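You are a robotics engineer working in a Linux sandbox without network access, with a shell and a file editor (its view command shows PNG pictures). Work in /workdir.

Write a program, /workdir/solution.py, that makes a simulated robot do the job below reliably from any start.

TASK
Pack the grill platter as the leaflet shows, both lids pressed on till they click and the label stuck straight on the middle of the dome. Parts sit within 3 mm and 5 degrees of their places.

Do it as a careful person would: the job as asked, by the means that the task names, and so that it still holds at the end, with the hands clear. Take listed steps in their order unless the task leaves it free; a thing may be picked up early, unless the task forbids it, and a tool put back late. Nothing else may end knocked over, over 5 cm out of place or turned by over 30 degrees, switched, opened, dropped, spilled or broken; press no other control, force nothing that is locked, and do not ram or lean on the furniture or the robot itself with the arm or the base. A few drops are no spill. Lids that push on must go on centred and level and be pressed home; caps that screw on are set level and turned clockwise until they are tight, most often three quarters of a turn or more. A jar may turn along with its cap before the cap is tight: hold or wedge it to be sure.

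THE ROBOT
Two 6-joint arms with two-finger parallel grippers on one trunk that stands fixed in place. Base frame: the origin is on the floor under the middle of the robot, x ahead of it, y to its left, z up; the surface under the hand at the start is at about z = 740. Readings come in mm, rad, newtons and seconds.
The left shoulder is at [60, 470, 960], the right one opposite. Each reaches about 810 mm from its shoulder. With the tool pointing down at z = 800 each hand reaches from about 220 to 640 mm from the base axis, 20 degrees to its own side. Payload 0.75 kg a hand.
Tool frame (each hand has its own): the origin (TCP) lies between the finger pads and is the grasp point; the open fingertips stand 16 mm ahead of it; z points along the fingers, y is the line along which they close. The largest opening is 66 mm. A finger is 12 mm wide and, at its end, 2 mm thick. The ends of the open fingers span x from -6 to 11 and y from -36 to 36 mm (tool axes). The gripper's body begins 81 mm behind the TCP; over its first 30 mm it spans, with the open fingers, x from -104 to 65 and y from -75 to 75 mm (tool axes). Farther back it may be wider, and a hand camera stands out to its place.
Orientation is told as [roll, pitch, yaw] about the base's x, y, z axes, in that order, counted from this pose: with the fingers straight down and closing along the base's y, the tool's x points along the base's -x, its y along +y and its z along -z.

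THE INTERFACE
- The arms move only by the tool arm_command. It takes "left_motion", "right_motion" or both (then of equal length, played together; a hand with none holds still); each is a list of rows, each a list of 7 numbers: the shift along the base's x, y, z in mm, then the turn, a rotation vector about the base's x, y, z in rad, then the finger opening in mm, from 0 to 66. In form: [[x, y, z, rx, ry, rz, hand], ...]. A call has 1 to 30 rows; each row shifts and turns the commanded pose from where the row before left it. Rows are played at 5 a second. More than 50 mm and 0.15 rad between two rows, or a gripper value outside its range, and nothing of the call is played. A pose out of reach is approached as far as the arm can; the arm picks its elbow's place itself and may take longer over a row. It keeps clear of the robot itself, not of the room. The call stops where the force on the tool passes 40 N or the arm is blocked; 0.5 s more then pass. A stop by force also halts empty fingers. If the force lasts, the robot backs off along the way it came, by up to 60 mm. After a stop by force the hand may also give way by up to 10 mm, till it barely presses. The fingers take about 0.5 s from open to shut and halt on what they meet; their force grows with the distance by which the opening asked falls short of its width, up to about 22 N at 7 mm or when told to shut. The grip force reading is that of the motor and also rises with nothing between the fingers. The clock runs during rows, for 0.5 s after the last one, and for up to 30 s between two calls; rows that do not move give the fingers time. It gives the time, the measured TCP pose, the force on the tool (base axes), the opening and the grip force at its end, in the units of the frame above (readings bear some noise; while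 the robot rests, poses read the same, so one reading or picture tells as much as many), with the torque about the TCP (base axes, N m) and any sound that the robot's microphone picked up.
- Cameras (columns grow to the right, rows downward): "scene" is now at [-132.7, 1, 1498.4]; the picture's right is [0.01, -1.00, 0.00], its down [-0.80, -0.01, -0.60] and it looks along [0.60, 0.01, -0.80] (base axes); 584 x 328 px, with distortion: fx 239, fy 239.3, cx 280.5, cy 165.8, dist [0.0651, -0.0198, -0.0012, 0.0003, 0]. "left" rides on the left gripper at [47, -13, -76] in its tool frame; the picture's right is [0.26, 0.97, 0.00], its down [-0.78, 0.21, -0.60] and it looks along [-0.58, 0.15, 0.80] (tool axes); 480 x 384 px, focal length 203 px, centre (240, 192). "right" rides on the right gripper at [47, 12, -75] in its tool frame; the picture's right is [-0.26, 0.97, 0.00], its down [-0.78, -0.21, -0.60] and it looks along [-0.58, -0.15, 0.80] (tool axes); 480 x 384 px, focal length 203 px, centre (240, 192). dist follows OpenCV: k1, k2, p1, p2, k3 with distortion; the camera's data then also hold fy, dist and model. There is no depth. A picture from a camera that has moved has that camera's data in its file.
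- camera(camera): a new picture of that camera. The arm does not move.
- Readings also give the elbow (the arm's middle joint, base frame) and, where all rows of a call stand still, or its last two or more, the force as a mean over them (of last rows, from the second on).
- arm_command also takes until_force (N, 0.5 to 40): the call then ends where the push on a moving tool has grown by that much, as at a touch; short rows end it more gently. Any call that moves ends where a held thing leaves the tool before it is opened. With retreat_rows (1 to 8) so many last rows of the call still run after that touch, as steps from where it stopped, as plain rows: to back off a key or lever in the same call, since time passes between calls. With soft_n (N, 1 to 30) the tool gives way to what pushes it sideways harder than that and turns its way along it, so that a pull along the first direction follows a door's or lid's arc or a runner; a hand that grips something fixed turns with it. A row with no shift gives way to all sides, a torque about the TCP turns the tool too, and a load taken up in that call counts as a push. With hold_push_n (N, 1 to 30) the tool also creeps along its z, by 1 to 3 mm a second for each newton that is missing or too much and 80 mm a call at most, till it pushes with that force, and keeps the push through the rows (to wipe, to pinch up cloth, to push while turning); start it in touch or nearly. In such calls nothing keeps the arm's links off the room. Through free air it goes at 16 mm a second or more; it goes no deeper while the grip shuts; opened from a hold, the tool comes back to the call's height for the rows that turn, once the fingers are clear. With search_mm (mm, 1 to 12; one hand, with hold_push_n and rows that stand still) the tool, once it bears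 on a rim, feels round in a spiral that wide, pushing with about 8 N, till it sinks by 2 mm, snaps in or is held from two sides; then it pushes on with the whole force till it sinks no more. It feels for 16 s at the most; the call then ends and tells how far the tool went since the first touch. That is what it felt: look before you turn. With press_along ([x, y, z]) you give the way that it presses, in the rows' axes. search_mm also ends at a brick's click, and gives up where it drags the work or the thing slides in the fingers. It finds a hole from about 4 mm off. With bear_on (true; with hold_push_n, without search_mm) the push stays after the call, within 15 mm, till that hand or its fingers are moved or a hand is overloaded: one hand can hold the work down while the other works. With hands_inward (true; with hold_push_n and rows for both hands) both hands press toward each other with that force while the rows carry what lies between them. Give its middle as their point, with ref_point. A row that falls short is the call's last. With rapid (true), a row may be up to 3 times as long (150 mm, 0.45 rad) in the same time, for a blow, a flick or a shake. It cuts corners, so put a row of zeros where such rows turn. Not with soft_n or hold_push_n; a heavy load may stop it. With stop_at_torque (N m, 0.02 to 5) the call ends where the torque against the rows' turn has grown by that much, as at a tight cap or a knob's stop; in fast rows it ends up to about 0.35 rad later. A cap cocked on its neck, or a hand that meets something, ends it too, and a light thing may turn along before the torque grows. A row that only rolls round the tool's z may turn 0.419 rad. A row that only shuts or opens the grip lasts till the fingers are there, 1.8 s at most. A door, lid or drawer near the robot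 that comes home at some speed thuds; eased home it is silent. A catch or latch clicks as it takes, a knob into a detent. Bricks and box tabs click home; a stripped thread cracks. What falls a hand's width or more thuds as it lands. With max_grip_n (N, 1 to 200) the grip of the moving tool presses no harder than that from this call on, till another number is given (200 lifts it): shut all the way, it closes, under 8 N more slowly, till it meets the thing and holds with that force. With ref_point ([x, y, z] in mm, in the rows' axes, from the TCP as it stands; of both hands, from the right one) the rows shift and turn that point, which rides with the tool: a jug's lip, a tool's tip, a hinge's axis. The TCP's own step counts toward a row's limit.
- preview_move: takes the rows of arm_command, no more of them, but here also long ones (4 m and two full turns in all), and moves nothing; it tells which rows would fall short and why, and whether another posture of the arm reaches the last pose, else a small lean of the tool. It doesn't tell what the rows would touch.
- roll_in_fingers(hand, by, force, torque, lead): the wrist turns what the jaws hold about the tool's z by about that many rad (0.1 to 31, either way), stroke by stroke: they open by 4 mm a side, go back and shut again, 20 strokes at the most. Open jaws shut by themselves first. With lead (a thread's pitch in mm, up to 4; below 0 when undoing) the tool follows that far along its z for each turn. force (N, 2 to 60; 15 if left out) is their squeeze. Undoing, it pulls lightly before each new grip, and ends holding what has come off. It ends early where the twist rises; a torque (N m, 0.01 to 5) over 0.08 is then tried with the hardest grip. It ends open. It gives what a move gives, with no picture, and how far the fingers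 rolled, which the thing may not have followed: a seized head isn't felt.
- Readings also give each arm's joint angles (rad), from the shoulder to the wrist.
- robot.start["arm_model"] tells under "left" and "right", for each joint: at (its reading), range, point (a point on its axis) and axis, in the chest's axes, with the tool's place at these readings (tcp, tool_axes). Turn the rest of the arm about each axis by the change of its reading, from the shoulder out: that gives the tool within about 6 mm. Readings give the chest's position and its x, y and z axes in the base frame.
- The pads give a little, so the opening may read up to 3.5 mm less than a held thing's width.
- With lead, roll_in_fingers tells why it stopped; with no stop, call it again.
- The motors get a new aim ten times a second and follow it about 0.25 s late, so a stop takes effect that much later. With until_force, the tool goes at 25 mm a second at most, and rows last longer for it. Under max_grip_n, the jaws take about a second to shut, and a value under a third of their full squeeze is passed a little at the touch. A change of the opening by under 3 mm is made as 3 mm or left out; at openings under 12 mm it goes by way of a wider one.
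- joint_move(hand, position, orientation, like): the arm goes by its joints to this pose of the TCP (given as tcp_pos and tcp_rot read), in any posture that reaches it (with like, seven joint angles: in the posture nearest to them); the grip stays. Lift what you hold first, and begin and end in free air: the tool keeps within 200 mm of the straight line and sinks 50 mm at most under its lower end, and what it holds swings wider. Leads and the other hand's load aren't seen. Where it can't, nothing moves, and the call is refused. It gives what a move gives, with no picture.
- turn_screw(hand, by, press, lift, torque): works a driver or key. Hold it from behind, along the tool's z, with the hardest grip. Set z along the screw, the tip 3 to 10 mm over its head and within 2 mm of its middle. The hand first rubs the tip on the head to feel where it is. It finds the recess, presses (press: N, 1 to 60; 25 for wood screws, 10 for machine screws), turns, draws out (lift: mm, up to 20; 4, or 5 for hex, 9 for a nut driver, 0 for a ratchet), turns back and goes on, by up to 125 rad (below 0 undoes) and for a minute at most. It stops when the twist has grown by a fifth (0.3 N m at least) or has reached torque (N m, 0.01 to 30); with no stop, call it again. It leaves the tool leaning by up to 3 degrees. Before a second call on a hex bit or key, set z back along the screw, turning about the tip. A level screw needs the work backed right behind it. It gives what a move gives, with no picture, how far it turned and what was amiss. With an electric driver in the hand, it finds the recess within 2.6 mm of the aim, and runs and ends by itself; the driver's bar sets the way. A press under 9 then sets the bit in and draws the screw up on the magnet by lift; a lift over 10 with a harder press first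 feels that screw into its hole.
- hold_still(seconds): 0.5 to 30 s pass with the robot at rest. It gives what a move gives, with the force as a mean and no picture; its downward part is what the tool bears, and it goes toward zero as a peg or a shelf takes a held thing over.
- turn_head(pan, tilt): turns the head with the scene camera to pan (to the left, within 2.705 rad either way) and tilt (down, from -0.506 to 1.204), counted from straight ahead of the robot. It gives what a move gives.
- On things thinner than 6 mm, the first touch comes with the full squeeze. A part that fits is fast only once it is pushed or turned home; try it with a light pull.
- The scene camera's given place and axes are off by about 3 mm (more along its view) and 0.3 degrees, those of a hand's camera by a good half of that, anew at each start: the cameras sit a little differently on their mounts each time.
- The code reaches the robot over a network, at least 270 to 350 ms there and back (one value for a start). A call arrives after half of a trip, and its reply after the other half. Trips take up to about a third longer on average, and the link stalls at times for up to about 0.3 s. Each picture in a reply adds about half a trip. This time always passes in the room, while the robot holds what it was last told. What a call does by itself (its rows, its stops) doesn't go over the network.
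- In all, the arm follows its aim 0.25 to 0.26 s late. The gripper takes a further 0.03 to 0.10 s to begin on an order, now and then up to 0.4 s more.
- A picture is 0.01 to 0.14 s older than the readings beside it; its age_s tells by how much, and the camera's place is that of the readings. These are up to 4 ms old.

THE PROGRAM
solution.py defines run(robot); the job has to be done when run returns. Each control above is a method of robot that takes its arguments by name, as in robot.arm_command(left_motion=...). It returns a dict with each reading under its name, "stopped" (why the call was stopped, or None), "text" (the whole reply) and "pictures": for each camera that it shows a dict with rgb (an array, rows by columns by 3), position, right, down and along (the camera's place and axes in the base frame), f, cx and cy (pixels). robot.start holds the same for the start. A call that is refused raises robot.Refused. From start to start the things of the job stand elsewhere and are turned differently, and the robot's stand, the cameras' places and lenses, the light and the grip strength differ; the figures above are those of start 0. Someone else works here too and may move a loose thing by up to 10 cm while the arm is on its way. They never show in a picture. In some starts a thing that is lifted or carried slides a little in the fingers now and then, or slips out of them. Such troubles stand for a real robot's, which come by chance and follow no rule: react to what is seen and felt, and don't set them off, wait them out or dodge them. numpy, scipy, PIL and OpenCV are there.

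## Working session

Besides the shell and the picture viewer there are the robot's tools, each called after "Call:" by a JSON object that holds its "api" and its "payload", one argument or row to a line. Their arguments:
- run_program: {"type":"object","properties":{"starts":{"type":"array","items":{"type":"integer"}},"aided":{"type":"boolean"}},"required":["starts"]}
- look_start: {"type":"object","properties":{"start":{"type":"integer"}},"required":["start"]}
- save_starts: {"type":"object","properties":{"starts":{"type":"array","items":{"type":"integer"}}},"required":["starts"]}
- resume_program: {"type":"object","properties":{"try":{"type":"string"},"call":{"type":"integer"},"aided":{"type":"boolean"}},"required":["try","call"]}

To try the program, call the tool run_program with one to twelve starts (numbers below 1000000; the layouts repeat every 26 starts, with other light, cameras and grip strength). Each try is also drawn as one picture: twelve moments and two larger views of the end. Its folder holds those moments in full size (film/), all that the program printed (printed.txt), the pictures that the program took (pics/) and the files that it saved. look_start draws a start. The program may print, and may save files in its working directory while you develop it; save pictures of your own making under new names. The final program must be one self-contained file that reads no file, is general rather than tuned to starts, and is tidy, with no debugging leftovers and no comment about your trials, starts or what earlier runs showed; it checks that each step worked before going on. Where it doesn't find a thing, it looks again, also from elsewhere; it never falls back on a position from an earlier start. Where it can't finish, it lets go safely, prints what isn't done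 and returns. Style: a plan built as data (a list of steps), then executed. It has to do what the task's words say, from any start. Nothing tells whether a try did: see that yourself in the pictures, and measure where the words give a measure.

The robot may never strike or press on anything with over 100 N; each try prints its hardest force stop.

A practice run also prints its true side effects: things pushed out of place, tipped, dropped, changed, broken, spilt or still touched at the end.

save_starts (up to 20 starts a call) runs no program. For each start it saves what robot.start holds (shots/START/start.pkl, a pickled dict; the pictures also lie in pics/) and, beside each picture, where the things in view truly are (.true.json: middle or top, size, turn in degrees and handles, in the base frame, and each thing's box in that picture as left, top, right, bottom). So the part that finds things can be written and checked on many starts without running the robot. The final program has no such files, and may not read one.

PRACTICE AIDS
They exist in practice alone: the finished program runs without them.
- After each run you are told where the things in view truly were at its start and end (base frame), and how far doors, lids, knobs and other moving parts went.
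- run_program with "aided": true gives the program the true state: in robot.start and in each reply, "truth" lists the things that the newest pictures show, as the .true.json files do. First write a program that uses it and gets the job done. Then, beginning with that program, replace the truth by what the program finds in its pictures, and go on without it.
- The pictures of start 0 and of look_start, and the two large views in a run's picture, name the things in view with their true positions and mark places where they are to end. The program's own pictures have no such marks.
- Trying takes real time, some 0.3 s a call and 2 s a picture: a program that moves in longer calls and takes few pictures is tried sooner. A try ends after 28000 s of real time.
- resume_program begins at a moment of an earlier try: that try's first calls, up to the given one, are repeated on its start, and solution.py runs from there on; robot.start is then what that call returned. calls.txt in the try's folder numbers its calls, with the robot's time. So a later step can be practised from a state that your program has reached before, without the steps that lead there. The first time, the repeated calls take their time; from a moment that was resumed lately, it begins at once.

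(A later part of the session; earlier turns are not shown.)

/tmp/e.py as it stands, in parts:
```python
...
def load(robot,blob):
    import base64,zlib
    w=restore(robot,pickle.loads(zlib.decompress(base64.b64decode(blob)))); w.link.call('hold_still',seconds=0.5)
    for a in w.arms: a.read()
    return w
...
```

Call:
{"api": "run_program", "payload": {
  "starts": [110,111,112,113,114,115,116,117,118,119,120,121],
  "aided": true
}}

```text
start 110: the program ran to its end; ended at 904 s after 363 calls; force stops 0; side effects: none; picture: runs/055_start110/film.png
truly, at the start (base frame, mm): platter tray middle [497.0, 217.0, 753.0], turned -87.0 degrees; plain patty middle [314.0, -52.0, 757.0], turned -87.0 degrees; cheese-topped patty middle [404.0, -47.0, 758.0], turned -87.0 degrees; plain patty middle [319.0, -137.0, 757.0], turned -87.0 degrees; cheese-topped patty middle [409.0, -131.0, 758.0], turned -87.0 degrees; plain patty middle [324.0, -221.0, 757.0], turned -87.0 degrees; cheese-topped patty middle [414.0, -216.0, 758.0], turned -87.0 degrees; beef sausage middle [273.0, 263.0, 759.0], turned -88.0 degrees; beef sausage middle [277.0, 123.0, 759.0], turned -88.0 degrees; beef sausage middle [323.0, 265.0, 759.0], turned -88.0 degrees; beef sausage middle [327.0, 125.0, 759.0], turned -88.0 degrees; butter cup middle [521.0, 1.0, 756.0], turned -82.0 degrees; platter label middle [529.0, -236.0, 815.0], turned -55.0 degrees; cup lid middle [633.0, -60.0, 745.0], turned -121.0 degrees; clear dome lid middle [435.0, 571.0, 771.0], turned -5.0 degrees; patty board middle [364.0, -134.0, 744.0], turned -87.0 degrees
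truly, at the end (base frame, mm): platter tray middle [497.0, 217.0, 753.0], turned -87.0 degrees; plain patty middle [562.0, 324.0, 753.0], turned 92.0 degrees; cheese-topped patty middle [491.0, 322.0, 754.0], turned -89.0 degrees; plain patty middle [422.0, 317.0, 753.0], turned 92.0 degrees; cheese-topped patty middle [574.0, 118.0, 754.0], turned -87.0 degrees; plain patty middle [503.0, 112.0, 753.0], turned 92.0 degrees; cheese-topped patty middle [433.0, 109.0, 754.0], turned 4.0 degrees; beef sausage middle [583.0, 223.0, 755.0], turned -87.0 degrees; beef sausage middle [547.0, 220.0, 755.0], turned -87.0 degrees; beef sausage middle [411.0, 212.0, 755.0], turned -86.0 degrees; beef sausage middle [447.0, 214.0, 755.0], turned -87.0 degrees; butter cup middle [497.0, 217.0, 760.0], turned -90.0 degrees; platter label middle [529.0, -236.0, 815.0], turned -55.0 degrees; cup lid middle [590.0, -26.0, 768.0], turned -123.0 degrees; clear dome lid middle [435.0, 571.0, 771.0], turned -5.0 degrees; sausage board middle [300.0, 194.0, 744.0], turned -88.0 degrees
Trying to close the butter cup: the cup lid didn't follow the fingertips
Trying to close the butter cup: the cup lid can't be made out
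Trying to close the butter cup: the cup lid can't be made out
Trying to close the butter cup: the cup lid can't be made out
Trying to close the butter cup: the cup lid can't be made out
Trying to close the butter cup: the cup lid can't be made out
Not done: close the butter cup; check the packing; close the dome; stick the label on; smooth the label; check the label

start 111: the program ran to its end; ended at 1196 s after 474 calls; force stops 0; side effects: none; picture: runs/055_start111/film.png
truly, at the start (base frame, mm): platter tray middle [490.0, 220.0, 753.0], turned -90.0 degrees; plain patty middle [307.0, -51.0, 757.0], turned -93.0 degrees; cheese-topped patty middle [397.0, -55.0, 758.0], turned -93.0 degrees; plain patty middle [304.0, -136.0, 757.0], turned -93.0 degrees; cheese-topped patty middle [393.0, -140.0, 758.0], turned -93.0 degrees; plain patty middle [300.0, -221.0, 757.0], turned -93.0 degrees; cheese-topped patty middle [390.0, -225.0, 758.0], turned -93.0 degrees; beef sausage middle [282.0, 238.0, 759.0], turned -90.0 degrees; beef sausage middle [283.0, 98.0, 759.0], turned -90.0 degrees; beef sausage middle [332.0, 238.0, 759.0], turned -90.0 degrees; beef sausage middle [333.0, 98.0, 759.0], turned -90.0 degrees; butter cup middle [513.0, -73.0, 756.0], turned -101.0 degrees; platter label middle [571.0, -166.0, 815.0], turned -88.0 degrees; cup lid middle [595.0, -6.0, 745.0], turned -110.0 degrees; clear dome lid middle [456.0, 545.0, 771.0], turned 8.0 degrees; patty board middle [348.0, -138.0, 744.0], turned -93.0 degrees
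truly, at the end (base frame, mm): platter tray middle [492.0, 219.0, 753.0], turned -90.0 degrees; plain patty middle [561.0, 322.0, 753.0], turned -90.0 degrees; cheese-topped patty middle [490.0, 323.0, 754.0], turned -90.0 degrees; plain patty middle [421.0, 322.0, 753.0], turned 89.0 degrees; cheese-topped patty middle [563.0, 114.0, 754.0], turned -90.0 degrees; plain patty middle [492.0, 114.0, 753.0], turned 90.0 degrees; cheese-topped patty middle [422.0, 112.0, 754.0], turned -178.0 degrees; beef sausage middle [577.0, 218.0, 755.0], turned -90.0 degrees; beef sausage middle [543.0, 217.0, 755.0], turned -90.0 degrees; beef sausage middle [405.0, 218.0, 755.0], turned -90.0 degrees; beef sausage middle [440.0, 218.0, 755.0], turned -90.0 degrees; butter cup middle [491.0, 218.0, 760.0], turned -118.0 degrees; platter label middle [492.0, 219.0, 803.0], turned -90.0 degrees; cup lid middle [491.0, 218.0, 774.0], turned -118.0 degrees; clear dome lid middle [492.0, 219.0, 789.0], turned 90.0 degrees; sausage board middle [307.0, 168.0, 744.0], turned -90.0 degrees
The label is 0.8 mm and 0.2 degrees off its place.
The platter is packed.

start 112: the program ran to its end; ended at 1420 s after 568 calls; force stops 1, the hardest at 41 N; side effects: none; picture: runs/055_start112/film.png
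truly, at the start (base frame, mm): platter tray middle [501.0, 214.0, 753.0], turned -93.0 degrees; plain patty middle [313.0, -72.0, 757.0], turned -92.0 degrees; cheese-topped patty middle [403.0, -75.0, 758.0], turned -92.0 degrees; plain patty middle [311.0, -157.0, 757.0], turned -92.0 degrees; cheese-topped patty middle [401.0, -160.0, 758.0], turned -92.0 degrees; plain patty middle [309.0, -242.0, 757.0], turned -92.0 degrees; cheese-topped patty middle [399.0, -245.0, 758.0], turned -92.0 degrees; beef sausage middle [267.0, 262.0, 759.0], turned -86.0 degrees; beef sausage middle [276.0, 123.0, 759.0], turned -86.0 degrees; beef sausage middle [317.0, 266.0, 759.0], turned -86.0 degrees; beef sausage middle [326.0, 126.0, 759.0], turned -86.0 degrees; butter cup middle [499.0, -29.0, 756.0], turned -85.0 degrees; platter label middle [516.0, -151.0, 815.0], turned -99.0 degrees; cup lid middle [614.0, -35.0, 745.0], turned -98.0 degrees; clear dome lid middle [532.0, 527.0, 771.0], turned -2.0 degrees; patty board middle [356.0, -158.0, 744.0], turned -92.0 degrees
truly, at the end (base frame, mm): platter tray middle [502.0, 214.0, 753.0], turned -93.0 degrees; plain patty middle [578.0, 313.0, 753.0], turned -94.0 degrees; cheese-topped patty middle [507.0, 318.0, 754.0], turned -93.0 degrees; plain patty middle [437.0, 322.0, 753.0], turned 86.0 degrees; cheese-topped patty middle [566.0, 107.0, 754.0], turned 87.0 degrees; plain patty middle [496.0, 109.0, 753.0], turned 85.0 degrees; cheese-topped patty middle [426.0, 113.0, 754.0], turned -2.0 degrees; beef sausage middle [588.0, 209.0, 755.0], turned -94.0 degrees; beef sausage middle [552.0, 212.0, 755.0], turned -93.0 degrees; beef sausage middle [415.0, 219.0, 755.0], turned -93.0 degrees; beef sausage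 middle [451.0, 217.0, 755.0], turned -93.0 degrees; platter label middle [501.0, 214.0, 803.0], turned -92.0 degrees; cup lid middle [501.0, 215.0, 774.0], turned -118.0 degrees; clear dome lid middle [502.0, 214.0, 789.0], turned -93.0 degrees; sausage board middle [297.0, 194.0, 744.0], turned -86.0 degrees
Trying to pack a plain patty: the tray isn't where it should be
The label is 0.6 mm and 0.6 degrees off its place.
The platter is packed.

start 113: the program ran to its end; ended at 1550 s after 632 calls; force stops 0; side effects: none; picture: runs/055_start113/film.png
truly, at the start (base frame, mm): platter tray middle [512.0, 193.0, 753.0], turned -90.0 degrees; plain patty middle [316.0, -55.0, 757.0], turned -97.0 degrees; cheese-topped patty middle [405.0, -66.0, 758.0], turned -97.0 degrees; plain patty middle [305.0, -139.0, 757.0], turned -97.0 degrees; cheese-topped patty middle [394.0, -150.0, 758.0], turned -97.0 degrees; plain patty middle [295.0, -224.0, 757.0], turned -97.0 degrees; cheese-topped patty middle [384.0, -235.0, 758.0], turned -97.0 degrees; beef sausage middle [283.0, 245.0, 759.0], turned -92.0 degrees; beef sausage middle [278.0, 105.0, 759.0], turned -92.0 degrees; beef sausage middle [333.0, 243.0, 759.0], turned -92.0 degrees; beef sausage middle [328.0, 103.0, 759.0], turned -92.0 degrees; butter cup middle [506.0, -49.0, 756.0], turned -83.0 degrees; platter label middle [516.0, -212.0, 815.0], turned -64.0 degrees; cup lid middle [626.0, -21.0, 745.0], turned -78.0 degrees; clear dome lid middle [438.0, 551.0, 771.0], turned -18.0 degrees; patty board middle [350.0, -145.0, 744.0], turned -97.0 degrees
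truly, at the end (base frame, mm): platter tray middle [513.0, 192.0, 753.0], turned -90.0 degrees; plain patty middle [583.0, 296.0, 753.0], turned -90.0 degrees; cheese-topped patty middle [512.0, 297.0, 754.0], turned -90.0 degrees; plain patty middle [442.0, 295.0, 753.0], turned 89.0 degrees; cheese-topped patty middle [583.0, 89.0, 754.0], turned -90.0 degrees; plain patty middle [512.0, 88.0, 753.0], turned 92.0 degrees; cheese-topped patty middle [442.0, 87.0, 754.0], turned -179.0 degrees; beef sausage middle [598.0, 191.0, 755.0], turned -91.0 degrees; beef sausage middle [564.0, 191.0, 755.0], turned -90.0 degrees; beef sausage middle [426.0, 192.0, 755.0], turned -90.0 degrees; beef sausage middle [462.0, 192.0, 755.0], turned -90.0 degrees; platter label middle [512.0, 192.0, 803.0], turned -90.0 degrees; cup lid middle [512.0, 193.0, 774.0], turned -91.0 degrees; clear dome lid middle [513.0, 192.0, 789.0], turned -90.0 degrees; sausage board middle [306.0, 174.0, 744.0], turned -92.0 degrees
Trying to close the butter cup: the cup lid won't sit in its place
The label is 0.5 mm and 0.2 degrees off its place.
The platter is packed.

start 114: the program ran to its end; ended at 1204 s after 482 calls; force stops 0; side effects: none; picture: runs/055_start114/film.png
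truly, at the start (base frame, mm): platter tray middle [493.0, 200.0, 753.0], turned -90.0 degrees; plain patty middle [327.0, -29.0, 757.0], turned -91.0 degrees; cheese-topped patty middle [417.0, -30.0, 758.0], turned -91.0 degrees; plain patty middle [327.0, -114.0, 757.0], turned -91.0 degrees; cheese-topped patty middle [417.0, -115.0, 758.0], turned -91.0 degrees; plain patty middle [326.0, -199.0, 757.0], turned -91.0 degrees; cheese-topped patty middle [416.0, -200.0, 758.0], turned -91.0 degrees; beef sausage middle [275.0, 291.0, 759.0], turned -93.0 degrees; beef sausage middle [267.0, 151.0, 759.0], turned -93.0 degrees; beef sausage middle [325.0, 288.0, 759.0], turned -93.0 degrees; beef sausage middle [317.0, 148.0, 759.0], turned -93.0 degrees; butter cup middle [512.0, -27.0, 756.0], turned -82.0 degrees; platter label middle [587.0, -154.0, 815.0], turned -80.0 degrees; cup lid middle [595.0, -27.0, 745.0], turned -92.0 degrees; clear dome lid middle [457.0, 576.0, 771.0], turned 12.0 degrees; sausage board middle [296.0, 220.0, 744.0], turned -93.0 degrees
truly, at the end (base frame, mm): platter tray middle [492.0, 200.0, 753.0], turned -90.0 degrees; plain patty middle [562.0, 304.0, 753.0], turned 91.0 degrees; cheese-topped patty middle [491.0, 305.0, 754.0], turned 1.0 degrees; plain patty middle [423.0, 304.0, 753.0], turned 89.0 degrees; cheese-topped patty middle [562.0, 96.0, 754.0], turned -89.0 degrees; plain patty middle [493.0, 95.0, 753.0], turned -90.0 degrees; cheese-topped patty middle [421.0, 96.0, 754.0], turned 0.0 degrees; beef sausage middle [579.0, 199.0, 755.0], turned -90.0 degrees; beef sausage middle [543.0, 200.0, 755.0], turned -90.0 degrees; beef sausage middle [407.0, 200.0, 755.0], turned -90.0 degrees; beef sausage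 middle [442.0, 201.0, 755.0], turned -90.0 degrees; platter label middle [493.0, 199.0, 803.0], turned -90.0 degrees; cup lid middle [492.0, 201.0, 774.0], turned -110.0 degrees; clear dome lid middle [492.0, 200.0, 789.0], turned 90.0 degrees; sausage board middle [296.0, 219.0, 744.0], turned -93.0 degrees
Trying to pack a cheese patty: the cheese patty isn't where it should be
The label is 1.4 mm and 0.1 degrees off its place.
The platter is packed.

start 115: the program ran to its end; ended at 1430 s after 581 calls; force stops 0; side effects: none; picture: runs/055_start115/film.png
truly, at the start (base frame, mm): platter tray middle [519.0, 38.0, 753.0], turned -90.0 degrees; plain patty middle [341.0, -219.0, 757.0], turned -88.0 degrees; cheese-topped patty middle [431.0, -216.0, 758.0], turned -88.0 degrees; plain patty middle [344.0, -304.0, 757.0], turned -88.0 degrees; cheese-topped patty middle [434.0, -301.0, 758.0], turned -88.0 degrees; plain patty middle [348.0, -389.0, 757.0], turned -88.0 degrees; cheese-topped patty middle [437.0, -385.0, 758.0], turned -88.0 degrees; beef sausage middle [307.0, 152.0, 759.0], turned -91.0 degrees; beef sausage middle [306.0, 12.0, 759.0], turned -91.0 degrees; beef sausage middle [357.0, 151.0, 759.0], turned -91.0 degrees; beef sausage middle [356.0, 11.0, 759.0], turned -91.0 degrees; butter cup middle [549.0, -192.0, 756.0], turned -86.0 degrees; platter label middle [542.0, -336.0, 815.0], turned -83.0 degrees; cup lid middle [644.0, -207.0, 745.0], turned -102.0 degrees; clear dome lid middle [503.0, 411.0, 771.0], turned 0.0 degrees; sausage board middle [332.0, 81.0, 744.0], turned -91.0 degrees
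truly, at the end (base frame, mm): platter tray middle [522.0, 38.0, 753.0], turned -90.0 degrees; plain patty middle [590.0, 143.0, 753.0], turned -90.0 degrees; cheese-topped patty middle [520.0, 144.0, 754.0], turned -89.0 degrees; plain patty middle [451.0, 143.0, 753.0], turned -176.0 degrees; cheese-topped patty middle [591.0, -65.0, 754.0], turned -90.0 degrees; plain patty middle [521.0, -66.0, 753.0], turned -91.0 degrees; cheese-topped patty middle [451.0, -68.0, 754.0], turned 90.0 degrees; beef sausage middle [606.0, 38.0, 755.0], turned 90.0 degrees; beef sausage middle [571.0, 39.0, 755.0], turned -89.0 degrees; beef sausage middle [435.0, 38.0, 755.0], turned -90.0 degrees; beef sausage middle [470.0, 39.0, 755.0], turned -90.0 degrees; butter cup middle [521.0, 39.0, 760.0], turned -24.0 degrees; platter label middle [522.0, 38.0, 803.0], turned -89.0 degrees; cup lid middle [521.0, 39.0, 774.0], turned -33.0 degrees; clear dome lid middle [522.0, 38.0, 789.0], turned 90.0 degrees; patty board middle [389.0, -302.0, 744.0], turned -88.0 degrees
Trying to pack a plain patty: the plain patty isn't where it should be
The label is 1.0 mm and 0.7 degrees off its place.
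The platter is packed.

start 116: the program ran to its end; ended at 1263 s after 512 calls; force stops 0; side effects: none; picture: runs/055_start116/film.png
truly, at the start (base frame, mm): platter tray middle [516.0, 217.0, 753.0], turned -91.0 degrees; plain patty middle [321.0, -40.0, 757.0], turned -97.0 degrees; cheese-topped patty middle [410.0, -51.0, 758.0], turned -97.0 degrees; plain patty middle [311.0, -125.0, 757.0], turned -97.0 degrees; cheese-topped patty middle [400.0, -135.0, 758.0], turned -97.0 degrees; plain patty middle [301.0, -209.0, 757.0], turned -97.0 degrees; cheese-topped patty middle [390.0, -219.0, 758.0], turned -97.0 degrees; beef sausage middle [284.0, 276.0, 759.0], turned -93.0 degrees; beef sausage middle [276.0, 137.0, 759.0], turned -93.0 degrees; beef sausage middle [334.0, 274.0, 759.0], turned -93.0 degrees; beef sausage middle [326.0, 134.0, 759.0], turned -93.0 degrees; butter cup middle [516.0, 7.0, 756.0], turned -81.0 degrees; platter label middle [559.0, -180.0, 815.0], turned -66.0 degrees; cup lid middle [599.0, -5.0, 745.0], turned -82.0 degrees; clear dome lid middle [445.0, 571.0, 771.0], turned -16.0 degrees; sausage board middle [305.0, 205.0, 744.0], turned -93.0 degrees
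truly, at the end (base frame, mm): platter tray middle [512.0, 218.0, 753.0], turned -91.0 degrees; plain patty middle [583.0, 321.0, 753.0], turned -92.0 degrees; cheese-topped patty middle [515.0, 322.0, 754.0], turned -87.0 degrees; plain patty middle [444.0, 322.0, 753.0], turned 88.0 degrees; cheese-topped patty middle [582.0, 113.0, 754.0], turned -89.0 degrees; plain patty middle [511.0, 113.0, 753.0], turned -91.0 degrees; cheese-topped patty middle [441.0, 115.0, 754.0], turned 90.0 degrees; beef sausage middle [599.0, 218.0, 755.0], turned -91.0 degrees; beef sausage middle [563.0, 218.0, 755.0], turned -91.0 degrees; beef sausage middle [426.0, 219.0, 755.0], turned -91.0 degrees; beef sausage middle [463.0, 219.0, 755.0], turned -91.0 degrees; platter label middle [514.0, 218.0, 803.0], turned -91.0 degrees; cup lid middle [511.0, 218.0, 774.0], turned -90.0 degrees; clear dome lid middle [512.0, 218.0, 789.0], turned -91.0 degrees; sausage board middle [305.0, 205.0, 744.0], turned -93.0 degrees
Trying to put the butter cup in the middle: the butter cup isn't where it should be
The label is 1.4 mm and 0.0 degrees off its place.
The platter is packed.

start 117: the program ran to its end; ended at 1543 s after 605 calls; force stops 0; side effects: none; picture: runs/055_start117/film.png
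truly, at the start (base frame, mm): platter tray middle [549.0, 156.0, 753.0], turned -91.0 degrees; plain patty middle [359.0, -111.0, 757.0], turned -89.0 degrees; cheese-topped patty middle [449.0, -109.0, 758.0], turned -89.0 degrees; plain patty middle [361.0, -196.0, 757.0], turned -89.0 degrees; cheese-topped patty middle [451.0, -194.0, 758.0], turned -89.0 degrees; plain patty middle [363.0, -281.0, 757.0], turned -89.0 degrees; cheese-topped patty middle [453.0, -279.0, 758.0], turned -89.0 degrees; beef sausage middle [317.0, 242.0, 759.0], turned -92.0 degrees; beef sausage middle [311.0, 102.0, 759.0], turned -92.0 degrees; beef sausage middle [367.0, 240.0, 759.0], turned -92.0 degrees; beef sausage middle [361.0, 100.0, 759.0], turned -92.0 degrees; butter cup middle [565.0, -93.0, 756.0], turned -107.0 degrees; platter label middle [700.0, -239.0, 815.0], turned -82.0 degrees; cup lid middle [644.0, -65.0, 745.0], turned -85.0 degrees; clear dome lid middle [506.0, 506.0, 771.0], turned 14.0 degrees; patty board middle [406.0, -195.0, 744.0], turned -89.0 degrees
truly, at the end (base frame, mm): platter tray middle [548.0, 157.0, 753.0], turned -91.0 degrees; plain patty middle [620.0, 260.0, 753.0], turned -91.0 degrees; cheese-topped patty middle [549.0, 263.0, 754.0], turned -91.0 degrees; plain patty middle [479.0, 265.0, 753.0], turned -167.0 degrees; cheese-topped patty middle [615.0, 51.0, 754.0], turned 88.0 degrees; plain patty middle [546.0, 52.0, 753.0], turned 90.0 degrees; cheese-topped patty middle [476.0, 57.0, 754.0], turned -1.0 degrees; beef sausage middle [634.0, 154.0, 755.0], turned 89.0 degrees; beef sausage middle [597.0, 156.0, 755.0], turned -91.0 degrees; beef sausage middle [461.0, 159.0, 755.0], turned -91.0 degrees; beef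 sausage middle [497.0, 158.0, 755.0], turned -91.0 degrees; platter label middle [546.0, 157.0, 803.0], turned -90.0 degrees; cup lid middle [547.0, 159.0, 774.0], turned -87.0 degrees; clear dome lid middle [548.0, 157.0, 789.0], turned 89.0 degrees; patty board middle [406.0, -195.0, 744.0], turned -89.0 degrees; sausage board middle [338.0, 170.0, 744.0], turned -92.0 degrees
Trying to pack a plain patty: the plain patty isn't where it should be
The label is 0.8 mm and 0.7 degrees off its place.
The platter is packed.

start 118: the program ran to its end; ended at 1332 s after 549 calls; force stops 0; side effects: none; picture: runs/055_start118/film.png
truly, at the start (base frame, mm): platter tray middle [518.0, 58.0, 753.0], turned -91.0 degrees; plain patty middle [342.0, -212.0, 757.0], turned -81.0 degrees; cheese-topped patty middle [431.0, -197.0, 758.0], turned -81.0 degrees; plain patty middle [356.0, -296.0, 757.0], turned -81.0 degrees; cheese-topped patty middle [445.0, -281.0, 758.0], turned -81.0 degrees; plain patty middle [370.0, -380.0, 757.0], turned -81.0 degrees; cheese-topped patty middle [459.0, -365.0, 758.0], turned -81.0 degrees; beef sausage middle [305.0, 149.0, 759.0], turned -89.0 degrees; beef sausage middle [308.0, 9.0, 759.0], turned -89.0 degrees; beef sausage middle [355.0, 150.0, 759.0], turned -89.0 degrees; beef sausage middle [358.0, 10.0, 759.0], turned -89.0 degrees; butter cup middle [564.0, -165.0, 756.0], turned -87.0 degrees; platter label middle [665.0, -336.0, 815.0], turned -62.0 degrees; cup lid middle [684.0, -162.0, 745.0], turned -119.0 degrees; clear dome lid middle [509.0, 385.0, 771.0], turned 1.0 degrees; sausage board middle [331.0, 79.0, 744.0], turned -89.0 degrees
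truly, at the end (base frame, mm): platter tray middle [514.0, 63.0, 753.0], turned -91.0 degrees; plain patty middle [586.0, 166.0, 753.0], turned -91.0 degrees; cheese-topped patty middle [515.0, 168.0, 754.0], turned -91.0 degrees; plain patty middle [446.0, 168.0, 753.0], turned -91.0 degrees; cheese-topped patty middle [582.0, -42.0, 754.0], turned -91.0 degrees; plain patty middle [512.0, -41.0, 753.0], turned -92.0 degrees; cheese-topped patty middle [442.0, -39.0, 754.0], turned 89.0 degrees; beef sausage middle [600.0, 61.0, 755.0], turned 89.0 degrees; beef sausage middle [565.0, 61.0, 755.0], turned -91.0 degrees; beef sausage middle [428.0, 65.0, 755.0], turned -91.0 degrees; beef sausage middle [464.0, 64.0, 755.0], turned -91.0 degrees; butter cup middle [514.0, 64.0, 760.0], turned -109.0 degrees; platter label middle [513.0, 63.0, 803.0], turned -90.0 degrees; cup lid middle [514.0, 64.0, 774.0], turned -103.0 degrees; clear dome lid middle [514.0, 63.0, 789.0], turned 89.0 degrees; patty board middle [401.0, -288.0, 744.0], turned -81.0 degrees
The label is 0.8 mm and 0.7 degrees off its place.
The platter is packed.

start 119: the program ran to its end; ended at 1586 s after 650 calls; force stops 0; side effects: none; picture: runs/055_start119/film.png
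truly, at the start (base frame, mm): platter tray middle [523.0, 202.0, 753.0], turned -96.0 degrees; plain patty middle [307.0, -85.0, 757.0], turned -93.0 degrees; cheese-topped patty middle [396.0, -90.0, 758.0], turned -93.0 degrees; plain patty middle [302.0, -169.0, 757.0], turned -93.0 degrees; cheese-topped patty middle [392.0, -175.0, 758.0], turned -93.0 degrees; plain patty middle [297.0, -254.0, 757.0], turned -93.0 degrees; cheese-topped patty middle [387.0, -259.0, 758.0], turned -93.0 degrees; beef sausage middle [275.0, 210.0, 759.0], turned -90.0 degrees; beef sausage middle [276.0, 70.0, 759.0], turned -90.0 degrees; beef sausage middle [325.0, 211.0, 759.0], turned -90.0 degrees; beef sausage middle [326.0, 71.0, 759.0], turned -90.0 degrees; butter cup middle [514.0, -51.0, 756.0], turned -95.0 degrees; platter label middle [630.0, -159.0, 815.0], turned -110.0 degrees; cup lid middle [598.0, -35.0, 745.0], turned -116.0 degrees; clear dome lid middle [464.0, 536.0, 771.0], turned 2.0 degrees; patty board middle [347.0, -172.0, 744.0], turned -93.0 degrees
truly, at the end (base frame, mm): platter tray middle [531.0, 210.0, 753.0], turned -96.0 degrees; plain patty middle [612.0, 305.0, 753.0], turned -95.0 degrees; cheese-topped patty middle [542.0, 314.0, 754.0], turned -96.0 degrees; plain patty middle [472.0, 321.0, 753.0], turned 84.0 degrees; cheese-topped patty middle [591.0, 99.0, 754.0], turned 85.0 degrees; plain patty middle [520.0, 104.0, 753.0], turned 83.0 degrees; cheese-topped patty middle [451.0, 113.0, 754.0], turned 85.0 degrees; beef sausage middle [616.0, 199.0, 755.0], turned -96.0 degrees; beef sausage middle [581.0, 204.0, 755.0], turned -96.0 degrees; beef sausage middle [445.0, 218.0, 755.0], turned -96.0 degrees; beef sausage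 middle [480.0, 215.0, 755.0], turned -96.0 degrees; platter label middle [530.0, 210.0, 803.0], turned -95.0 degrees; cup lid middle [530.0, 210.0, 774.0], turned -124.0 degrees; clear dome lid middle [531.0, 210.0, 789.0], turned 84.0 degrees; patty board middle [347.0, -172.0, 744.0], turned -93.0 degrees
Trying to pack a plain patty: the plain patty didn't come between the fingers
Trying to pack a plain patty: the plain patty isn't where it should be
The label is 1.3 mm and 0.9 degrees off its place.
The platter is packed.

start 120: the program ran to its end; ended at 1242 s after 502 calls; force stops 0; side effects: none; picture: runs/055_start120/film.png
truly, at the start (base frame, mm): platter tray middle [513.0, 187.0, 753.0], turned -93.0 degrees; plain patty middle [300.0, -83.0, 757.0], turned -89.0 degrees; cheese-topped patty middle [390.0, -81.0, 758.0], turned -89.0 degrees; plain patty middle [302.0, -168.0, 757.0], turned -89.0 degrees; cheese-topped patty middle [392.0, -166.0, 758.0], turned -89.0 degrees; plain patty middle [304.0, -253.0, 757.0], turned -89.0 degrees; cheese-topped patty middle [394.0, -251.0, 758.0], turned -89.0 degrees; beef sausage middle [282.0, 278.0, 759.0], turned -90.0 degrees; beef sausage middle [283.0, 138.0, 759.0], turned -90.0 degrees; beef sausage middle [332.0, 279.0, 759.0], turned -90.0 degrees; beef sausage middle [333.0, 139.0, 759.0], turned -90.0 degrees; butter cup middle [521.0, -20.0, 756.0], turned -88.0 degrees; platter label middle [542.0, -217.0, 815.0], turned -88.0 degrees; cup lid middle [604.0, -41.0, 745.0], turned -89.0 degrees; clear dome lid middle [431.0, 536.0, 771.0], turned 5.0 degrees; patty board middle [347.0, -167.0, 744.0], turned -89.0 degrees
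truly, at the end (base frame, mm): platter tray middle [512.0, 187.0, 753.0], turned -93.0 degrees; plain patty middle [588.0, 286.0, 753.0], turned -93.0 degrees; cheese-topped patty middle [517.0, 292.0, 754.0], turned -94.0 degrees; plain patty middle [447.0, 294.0, 753.0], turned 86.0 degrees; cheese-topped patty middle [577.0, 80.0, 754.0], turned -93.0 degrees; plain patty middle [506.0, 83.0, 753.0], turned 87.0 degrees; cheese-topped patty middle [436.0, 86.0, 754.0], turned 0.0 degrees; beef sausage middle [599.0, 183.0, 755.0], turned -93.0 degrees; beef sausage middle [563.0, 183.0, 755.0], turned -93.0 degrees; beef sausage middle [426.0, 191.0, 755.0], turned -92.0 degrees; beef sausage middle [461.0, 190.0, 755.0], turned -93.0 degrees; platter label middle [512.0, 187.0, 803.0], turned -93.0 degrees; cup lid middle [511.0, 188.0, 774.0], turned -100.0 degrees; clear dome lid middle [512.0, 187.0, 789.0], turned 87.0 degrees; sausage board middle [308.0, 208.0, 744.0], turned -90.0 degrees; patty board middle [347.0, -167.0, 744.0], turned -89.0 degrees
The label is 0.1 mm and 0.3 degrees off its place.
The platter is packed.

start 121: the program ran to its end; ended at 1204 s after 488 calls; force stops 0; side effects: none; picture: runs/055_start121/film.png
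truly, at the start (base frame, mm): platter tray middle [497.0, 219.0, 753.0], turned -88.0 degrees; plain patty middle [290.0, -27.0, 757.0], turned -87.0 degrees; cheese-topped patty middle [380.0, -23.0, 758.0], turned -87.0 degrees; plain patty middle [294.0, -112.0, 757.0], turned -87.0 degrees; cheese-topped patty middle [384.0, -108.0, 758.0], turned -87.0 degrees; plain patty middle [298.0, -197.0, 757.0], turned -87.0 degrees; cheese-topped patty middle [387.0, -193.0, 758.0], turned -87.0 degrees; beef sausage middle [270.0, 268.0, 759.0], turned -92.0 degrees; beef sausage middle [266.0, 128.0, 759.0], turned -92.0 degrees; beef sausage middle [320.0, 266.0, 759.0], turned -92.0 degrees; beef sausage middle [316.0, 126.0, 759.0], turned -92.0 degrees; butter cup middle [511.0, 9.0, 756.0], turned -92.0 degrees; platter label middle [529.0, -203.0, 815.0], turned -122.0 degrees; cup lid middle [492.0, -78.0, 745.0], turned -91.0 degrees; clear dome lid middle [431.0, 556.0, 771.0], turned 7.0 degrees; sausage board middle [293.0, 197.0, 744.0], turned -92.0 degrees
truly, at the end (base frame, mm): platter tray middle [496.0, 219.0, 753.0], turned -88.0 degrees; plain patty middle [565.0, 324.0, 753.0], turned 91.0 degrees; cheese-topped patty middle [494.0, 325.0, 754.0], turned -88.0 degrees; plain patty middle [424.0, 321.0, 753.0], turned 91.0 degrees; cheese-topped patty middle [570.0, 118.0, 754.0], turned -88.0 degrees; plain patty middle [500.0, 114.0, 753.0], turned -89.0 degrees; cheese-topped patty middle [430.0, 113.0, 754.0], turned 92.0 degrees; beef sausage middle [584.0, 221.0, 755.0], turned -88.0 degrees; beef sausage middle [547.0, 220.0, 755.0], turned -88.0 degrees; beef sausage middle [410.0, 216.0, 755.0], turned -88.0 degrees; beef sausage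 middle [446.0, 217.0, 755.0], turned -89.0 degrees; platter label middle [497.0, 219.0, 803.0], turned -88.0 degrees; cup lid middle [496.0, 220.0, 774.0], turned -107.0 degrees; clear dome lid middle [496.0, 219.0, 789.0], turned 92.0 degrees; sausage board middle [293.0, 197.0, 744.0], turned -92.0 degrees
The label is 0.6 mm and 0.6 degrees off its place.
The platter is packed.
```

```bash
cd /workdir; export OMP_NUM_THREADS=1 OPENBLAS_NUM_THREADS=1; python3 dev/score.py 055 | cut -c1-260; echo; awk '/STEP 12/{f=1} f' runs/055_start110/trace.txt | grep -v -e ' look ' -e ' ease ' | cut -c1-200 | head -40
```

```text
055_start110 pla 0.7/-1 0.4/-1 1.3/-1 | che 1.3/-2 2.0/0 0.7/1 | beesau 1.5/0 0.7/0 0.6/1 0.7/0 | butcup 0.0/0@760 | cuplid 260.2/0@768 | clelid 359.4/82@771 | plalab 454.1/32@815  BAD ['lid', 'lid', 'label']
055_start111 pla 1.4/0 1.4/-1 1.0/0 | che 2.0/0 1.4/0 3.0/2 | beesau 1.8/0 2.0/0 1.1/0 1.6/0 | butcup 1.4/0@760 | cuplid 1.4/0@774 | clelid 0.0/0@789 | plalab 0.0/0@803
055_start112 pla 1.4/-1 0.7/-1 1.3/-2 | che 0.5/0 0.7/0 1.0/1 | beesau 0.6/-1 0.9/0 0.8/0 0.5/0 | butcup 1.4/0@760 | cuplid 1.4/0@774 | clelid 0.0/0@789 | plalab 1.0/1@803
055_start113 pla 0.0/0 1.4/-1 1.0/2 | che 1.4/0 1.0/0 1.4/1 | beesau 1.8/-1 1.0/0 0.5/0 0.3/0 | butcup 1.4/0@760 | cuplid 1.4/0@774 | clelid 0.0/0@789 | plalab 1.0/0@803
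055_start114 pla 0.0/1 1.0/-1 1.4/0 | che 1.4/1 0.0/1 1.0/0 | beesau 1.1/0 0.3/0 1.5/0 1.2/0 | butcup 1.0/0@760 | cuplid 1.0/0@774 | clelid 0.0/0@789 | plalab 1.4/0@803
055_start115 pla 2.2/0 1.4/4 1.0/-1 | che 2.8/1 1.4/0 2.2/0 | beesau 2.5/0 2.0/1 0.5/0 1.6/0 | butcup 1.4/0@760 | cuplid 1.4/0@774 | clelid 0.0/0@789 | plalab 0.0/1@803
055_start116 pla 0.8/-1 1.2/-1 1.3/0 | che 1.2/4 1.8/2 0.8/1 | beesau 1.6/0 0.9/0 0.7/0 1.7/0 | butcup 1.0/0@760 | cuplid 1.0/0@774 | clelid 0.0/0@789 | plalab 2.0/0@803
055_start117 pla 0.3/0 2.9/14 1.0/1 | che 2.2/0 1.4/-1 2.8/0 | beesau 1.6/0 1.7/0 0.7/0 0.3/0 | butcup 2.2/0@760 | cuplid 2.2/0@774 | clelid 0.0/0@789 | plalab 2.0/1@803
055_start118 pla 0.3/0 0.3/0 0.2/-1 | che 1.3/0 0.3/0 0.8/0 | beesau 0.7/0 1.2/0 0.7/0 0.7/0 | butcup 1.0/0@760 | cuplid 1.0/0@774 | clelid 0.0/0@789 | plalab 1.0/1@803
055_start119 pla 1.2/1 0.4/0 2.6/-1 | che 0.6/0 1.3/1 1.0/1 | beesau 2.2/0 0.8/0 1.0/0 0.7/0 | butcup 1.0/0@760 | cuplid 1.0/0@774 | clelid 0.0/0@789 | plalab 1.0/1@803
055_start120 pla 1.4/0 0.7/-1 0.6/0 | che 1.2/-1 0.7/0 1.0/3 | beesau 0.8/0 1.4/0 0.7/1 0.5/0 | butcup 1.4/0@760 | cuplid 1.4/0@774 | clelid 0.0/0@789 | plalab 0.0/0@803
055_start121 pla 3.0/-1 1.7/-1 1.1/-1 | che 2.6/0 0.6/0 0.5/0 | beesau 1.9/0 0.8/0 0.4/0 0.7/-1 | butcup 1.0/0@760 | cuplid 1.0/0@774 | clelid 0.0/0@789 | plalab 1.0/0@803  BAD ['patty']

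265 STEP 12 close the butter cup t 611.9
265 DRAG right [631.7 -58.7 740.0] [-68.9  57.9   0.0] tilt 47
    272 press 2.5 miss [ -0.8   2.9  -0.1] F [ -6.4  -6.5   6.8] clicks 0 
    278 press 2.5 miss [  0.4   1.9   0.8] F [ -2.5  -2.8   4.2] clicks 0 
    284 press 2.5 miss [  0.5   1.1   1.0] F [ -6.3  -6.3   5.6] clicks 0 
    290 press 2.5 miss [  1.1   0.3   0.8] F [ -4.6  -5.9   5.4] clicks 0 
TROUBLE the cup lid didn't follow the fingertips
   300 found cup lid [611.9 -29.1 740.0] 0 truth [-21.9   3.1] z[736.0, 801.0] yaw -123 tilt 90
   303 found cup lid [636.8 -20.2 740.0] 15 truth [-46.8  -5.8] z[736.0, 801.0] yaw -123 tilt 90
   306 found cup lid [584.8 -16.7 740.0] 86 truth [  5.2  -9.3] z[736.0, 801.0] yaw -123 tilt 90
TROUBLE the cup lid can't be made out
306 EXAMINED cup lid [574.8  -8.4 740.0] tilt 0 mid [574.8  -8.4 745.5] 1s truth [ 15.2 -17.6] z[736.0, 801.0] yaw -123 tilt 90
   313 found cup lid [610.5 -28.9 740.0] 0 truth [-20.5   2.9] z[736.0, 801.0] yaw -123 tilt 90
   316 found cup lid [636.7 -20.9 740.0] 15 truth [-46.7  -5.1] z[736.0, 801.0] yaw -123 tilt 90
   319 found cup lid [585.3 -17.5 740.0] 82 truth [  4.7  -8.5] z[736.0, 801.0] yaw -123 tilt 90
TROUBLE the cup lid can't be made out
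319 EXAMINED cup lid [576.7  -7.6 740.0] tilt 0 mid [576.7  -7.6 745.5] 1s truth [ 13.3 -18.4] z[736.0, 801.0] yaw -123 tilt 90
   326 found cup lid [610.0 -29.3 740.0] 0 truth [-20.0   3.3] z[736.0, 801.0] yaw -123 tilt 90
   329 found cup lid [637.1 -21.1 740.0] 15 truth [-47.1  -4.9] z[736.0, 801.0] yaw -123 tilt 90
   332 found cup lid [583.7 -17.9 740.0] 94 truth [  6.3  -8.1] z[736.0, 801.0] yaw -123 tilt 90
TROUBLE the cup lid can't be made out
332 EXAMINED cup lid [573.7 -10.0 740.0] tilt 0 mid [573.7 -10.0 745.5] 1s truth [ 16.3 -16.0] z[736.0, 801.0] yaw -123 tilt 90
   339 found cup lid [610.9 -28.7 740.0] 0 truth [-20.9   2.7] z[736.0, 801.0] yaw -123 tilt 90
   342 found cup lid [636.1 -20.4 740.0] 16 truth [-46.1  -5.6] z[736.0, 801.0] yaw -123 tilt 90
   345 found cup lid [585.3 -15.5 740.0] 76 truth [  4.7 -10.5] z[736.0, 801.0] yaw -123 tilt 90
TROUBLE the cup lid can't be made out
345 EXAMINED cup lid [576.8  -6.9 740.0] tilt 0 mid [576.8  -6.9 745.5] 1s truth [ 13.2 -19.1] z[736.0, 801.0] yaw -123 tilt 90
   352 found cup lid [610.7 -28.6 740.0] 0 truth [-20.7   2.6] z[736.0, 801.0] yaw -123 tilt 90
   355 found cup lid [636.1 -21.3 740.0] 15 truth [-46.1  -4.7] z[736.0, 801.0] yaw -123 tilt 90
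   358 found cup lid [586.0 -17.8 740.0] 68 truth [  4.0  -8.2] z[736.0, 801.0] yaw -123 tilt 90
TROUBLE the cup lid can't be made out
358 EXAMINED cup lid [598.5 -11.1 740.0] tilt 0 mid [598.5 -11.1 745.5] 1s truth [ -8.5 -14.9] z[736.0, 801.0] yaw -123 tilt 90
```

View /workdir/runs/055_start110/film.png

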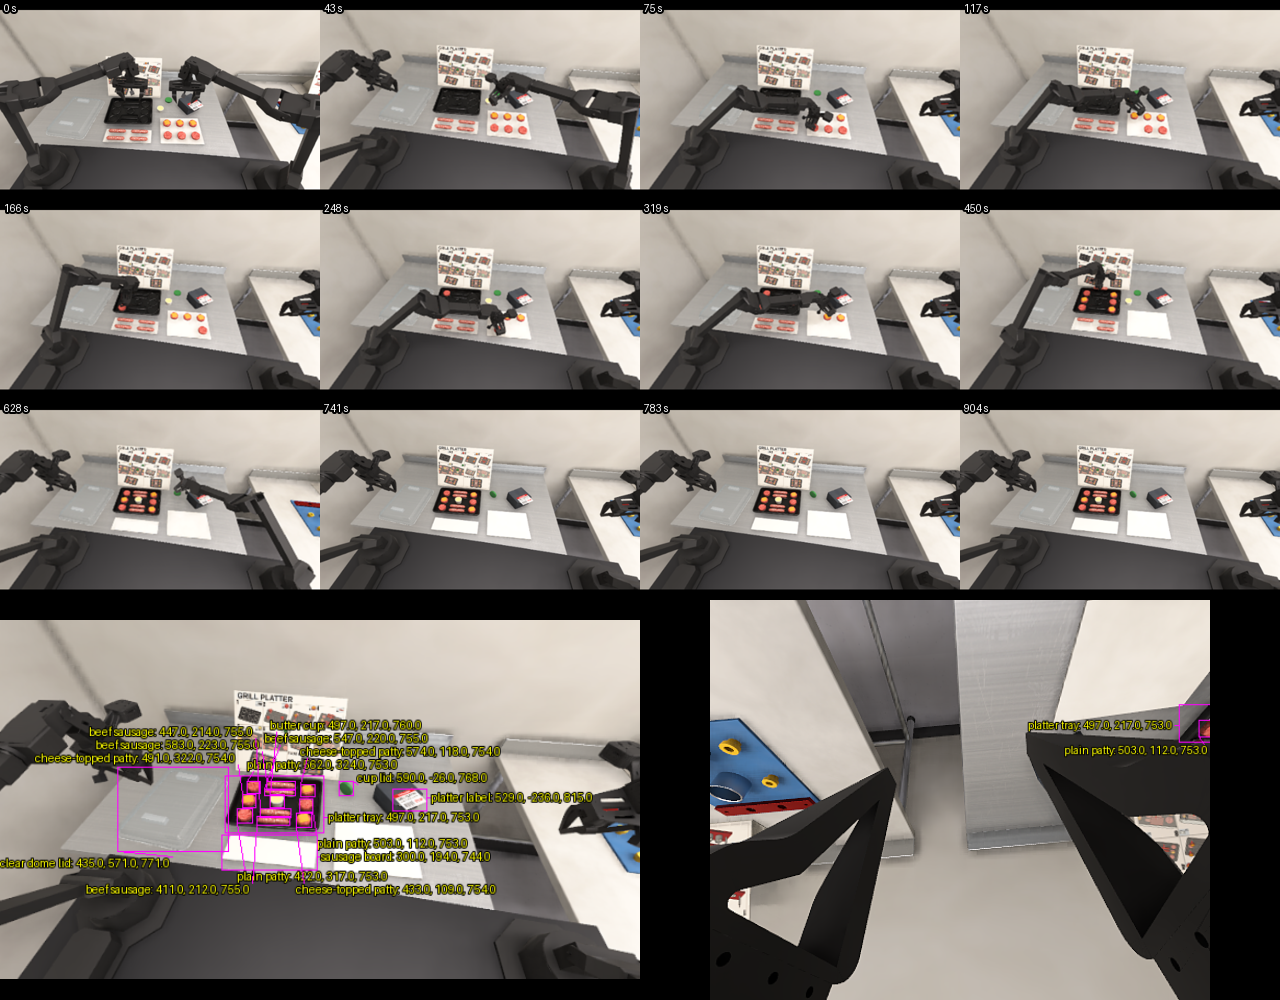

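```bash
cd /workdir; cat > dev/dr.py <<'E'
import sys,pickle,numpy as np,re
np.set_printoptions(precision=1,suppress=True)
r,a,b=sys.argv[1],int(sys.argv[2]),int(sys.argv[3]); name=sys.argv[4] if len(sys.argv)>4 else 'cup lid'; side=sys.argv[5] if len(sys.argv)>5 else 'right'
log=pickle.load(open('/workdir/runs/%s/log.pkl'%r,'rb'))
for i in range(a,b):
    c,kw,rep=log[i][:3]
    t=[x for x in rep.get('truth') or [] if x['name']==name]
    rows=kw.get(side+'_motion')
    print(i,c,len(rows) if rows else '', np.sum(rows,0)[:3] if rows else '', 'tcp',np.array(rep.get(side+'_tcp_pos',0)),'F',np.array(rep.get(side+'_contact_force',0)),'gap',rep.get(side+'_finger_gap'),rep.get('stopped') or '',[(x['centre'],x['tilt']) for x in t] if c=='camera' else '',[l for l in rep['text'].splitlines() if l.lower().startswith('heard')] or '')
E
python3 dev/dr.py 055_start110 265 296; ls runs/055_start110/pics | tail -32 | head -20; cat dev/mont.py
```

```text
265 camera   tcp 0 F 0 gap None  [([633.0, -60.0, 745.0], 0)] 
266 arm_command   tcp [ 266.9 -462.6 1058. ] F [ 0.2 -0.1  0.1] gap 58.5   
267 arm_command 30 [ 361.3  377.2 -220.1] tcp [626.5 -89.9 830.4] F [-6.5 -5.   1.1] gap 0.0   
268 arm_command 6 [-1.8 18.5 -4.9] tcp [621.8 -68.8 811.6] F [-3.  -1.7 -0.2] gap 0.0   
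269 camera   tcp 0 F 0 gap None  [([633.0, -60.0, 745.0], 0)] 
270 arm_command 9 [ -0.3   2.3 -37.1] tcp [621.6 -67.2 776. ] F [ 1.1  0.8 -1. ] gap 0.0   
271 arm_command 6 [-1.6  0.4 -7. ] tcp [620.4 -66.2 771.2] F [-0.4  0.2 -1.5] gap 0.0   
272 arm_command 9 [ -4.1  -4.  -24.4] tcp [620.9 -69.  766.4] F [-6.4 -6.5  6.8] gap 0.0   
273 arm_command 12 [-19.5  25.7  20. ] tcp [594.8 -47.7 762.8] F [-2.3 -2.4  1.4] gap 0.0   
274 arm_command 9 [-2.  -2.8 26.6] tcp [594.4 -49.1 787.7] F [ 1.4  1.6 -1.2] gap 0.0   
275 camera   tcp 0 F 0 gap None  [([626.0, -56.0, 745.0], 0)] 
276 arm_command 9 [ 18.6 -14.3 -13.5] tcp [613.4 -65.8 775.8] F [-1.5 -3.6 -0.3] gap 0.0   
277 arm_command 7 [-0.4  1.4 -6.4] tcp [612.2 -62.5 769.5] F [-0.4 -0.5 -1.1] gap 0.0   
278 arm_command 9 [ -4.7  -4.1 -24.5] tcp [612.2 -64.1 766.3] F [-2.5 -2.8  4.2] gap 0.0   
279 arm_command 12 [-19.   26.5  20.7] tcp [588.1 -43.1 764.5] F [ 0.5 -1.4 -0.8] gap 0.0   
280 arm_command 9 [-1.8 -3.  27.5] tcp [587.4 -44.  793.4] F [ 3.5  3.1 -0.7] gap 0.0   
281 camera   tcp 0 F 0 gap None  [([619.0, -50.0, 745.0], 0)] 
282 arm_command 9 [ 18.6 -12.4 -16.8] tcp [606.6 -57.8 776.8] F [-3.1 -3.4  0.5] gap 0.0   
283 arm_command 7 [-0.3  0.7 -6.8] tcp [606.3 -55.4 770.2] F [ 2.2  1.7 -1.6] gap 0.0   
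284 arm_command 8 [ -4.6  -4.  -24.1] tcp [605.3 -56.8 766. ] F [-6.3 -6.3  5.6] gap 0.0   
285 arm_command 12 [-19.2  26.5  20.4] tcp [580.2 -33.9 765. ] F [ 0.4  0.8 -0.3] gap 0.0   
286 arm_command 9 [-2.8 -0.1 28.5] tcp [579.7 -33.5 794.5] F [ 0.9 -0.2 -1.3] gap 0.0   
287 camera   tcp 0 F 0 gap None  [([612.0, -44.0, 745.0], 0)] 
288 arm_command 9 [ 18.9 -15.8 -17.8] tcp [598.4 -49.9 777.6] F [-1.3 -1.   0.3] gap 0.0   
289 arm_command 7 [ 0.   0.  -7.2] tcp [598.6 -48.5 771.6] F [ 1.5  1.9 -0.6] gap 0.0   
290 arm_command 9 [ -4.6  -4.8 -24.8] tcp [597.3 -50.1 766.1] F [-4.6 -5.9  5.4] gap 0.0   
291 arm_command 12 [-18.9  27.   21.4] tcp [573.3 -30.9 757.4] F [-2.4 -3.1 -1.8] gap 0.0   
292 arm_command 9 [-2.4 -3.2 20.2] tcp [572.7 -30.8 786. ] F [ 0.5 -1.  -0.8] gap 0.0   
293 camera   tcp 0 F 0 gap None  [([590.0, -26.0, 768.0], 90)] 
294 arm_command   tcp [572.9 -30.7 786.5] F [-0.4 -1.1 -1.3] gap 0.0   
295 arm_command 1 [0. 0. 0.] tcp [572.9 -30.4 786.8] F [-0.7 -1.  -0.1] gap 0.0   
337_right.json
337_right.png
345_scene.json
345_scene.png
348_right.json
348_right.png
351_right.json
351_right.png
359_scene.json
359_scene.png
362_right.json
362_right.png
365_right.json
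365_right.png
373_scene.json
373_scene.png
376_right.json
376_right.png
379_right.json
379_right.png
import sys,cv2,numpy as np
# mont.py out cols scale rot files...
out,cols,sc,rot=sys.argv[1],int(sys.argv[2]),float(sys.argv[3]),int(sys.argv[4])
ims=[]
for f in sys.argv[5:]:
    i=cv2.imread(f)
    if rot: i=i[::-1,::-1].copy()
    i=cv2.resize(i,None,fx=sc,fy=sc,interpolation=cv2.INTER_CUBIC if sc>1 else cv2.INTER_AREA)
    cv2.putText(i,f.split('/')[-1][:-4],(3,14),0,0.5,(0,255,255),1)
    ims.append(i)
H=max(i.shape[0] for i in ims);W=max(i.shape[1] for i in ims)
ims=[cv2.copyMakeBorder(i,0,H-i.shape[0],0,W-i.shape[1],0) for i in ims]
while len(ims)%cols: ims.append(ims[0]*0)
cv2.imwrite(out,np.vstack([np.hstack(ims[r:r+cols]) for r in range(0,len(ims),cols)]))
```

```bash
cd /workdir; for r in runs/055*; do echo $r; grep -e DRAG -e 'went' $r/trace.txt | cut -c1-150; done
```

```text
runs/055_start110
265 DRAG right [631.7 -58.7 740.0] [-68.9  57.9   0.0] tilt 47
runs/055_start111
266 DRAG right [598.1  -4.6 740.0] [-90.0   0.0   0.0] tilt 41
   went [-93.2   1.8  -0.0] truth [ -2.9  -0.1] z[740.0, 751.0] yaw -108 tilt 0
runs/055_start112
316 DRAG right [615.7 -36.2 740.0] [-84.6  30.8   0.0] tilt 37
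   went [-81.7  28.7  -0.0] truth [ -2.0   2.4] z[740.0, 751.0] yaw -98 tilt 0
runs/055_start113
281 DRAG right [625.3 -20.0 740.0] [-90.0   0.0   0.0] tilt 47
   went [ -0.3  -1.3  -0.0] truth [  1.0   0.3] z[740.0, 751.0] yaw -78 tilt 0
316 DRAG right [625.0 -21.3 740.0] [-90.0   0.0   0.0] tilt 47
   went [ -0.8   0.3  -0.1] truth [  0.8   0.1] z[740.0, 751.0] yaw -77 tilt 0
350 DRAG right [624.2 -21.1 739.9] [-90.0   0.0   0.0] tilt 47
   went [ -0.2   0.1  -0.1] truth [  1.0  -0.0] z[740.0, 751.0] yaw -77 tilt 0
382 DRAG right [624.0 -21.0 739.8] [-90.0   0.0   0.0] tilt 47
   went [ -1.1   0.5  -0.1] truth [  1.1  -0.6] z[740.0, 751.0] yaw -77 tilt 0
414 DRAG right [622.9 -20.4 739.8] [-90.0   0.0   0.0] tilt 44
   went [-86.5  -0.9  -0.1] truth [  1.6   1.3] z[740.0, 751.0] yaw -76 tilt 0
runs/055_start114
267 DRAG right [593.1 -23.8 740.0] [-90.0   0.0   0.0] tilt 41
   went [-86.2  -0.3  -0.1] truth [  2.1  -1.9] z[740.0, 751.0] yaw -93 tilt 0
runs/055_start115
runs/055_start116
283 DRAG left [601.2  -0.8 740.0] [-90.0   0.0   0.0] tilt 41
   went [-88.1   1.2  -0.0] truth [ -2.1  -3.4] z[740.0, 751.0] yaw -83 tilt 0
runs/055_start117
runs/055_start118
runs/055_start119
396 DRAG right [600.5 -32.8 740.0] [-84.6  30.8   0.0] tilt 37
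   went [-77.1  27.5  -0.0] truth [ -3.4   0.3] z[740.0, 751.0] yaw -117 tilt 0
runs/055_start120
285 DRAG right [603.1 -42.7 740.0] [-90.0   0.0   0.0] tilt 37
   went [-87.8   1.6  -0.0] truth [  1.7   3.2] z[740.0, 751.0] yaw -91 tilt 0
runs/055_start121
279 DRAG right [498.9 -80.5 740.0] [-25.0  43.3   0.0] tilt 15
   went [-20.9  40.8  -0.1] truth [ -7.0   3.7] z[740.0, 751.0] yaw -91 tilt 0
```

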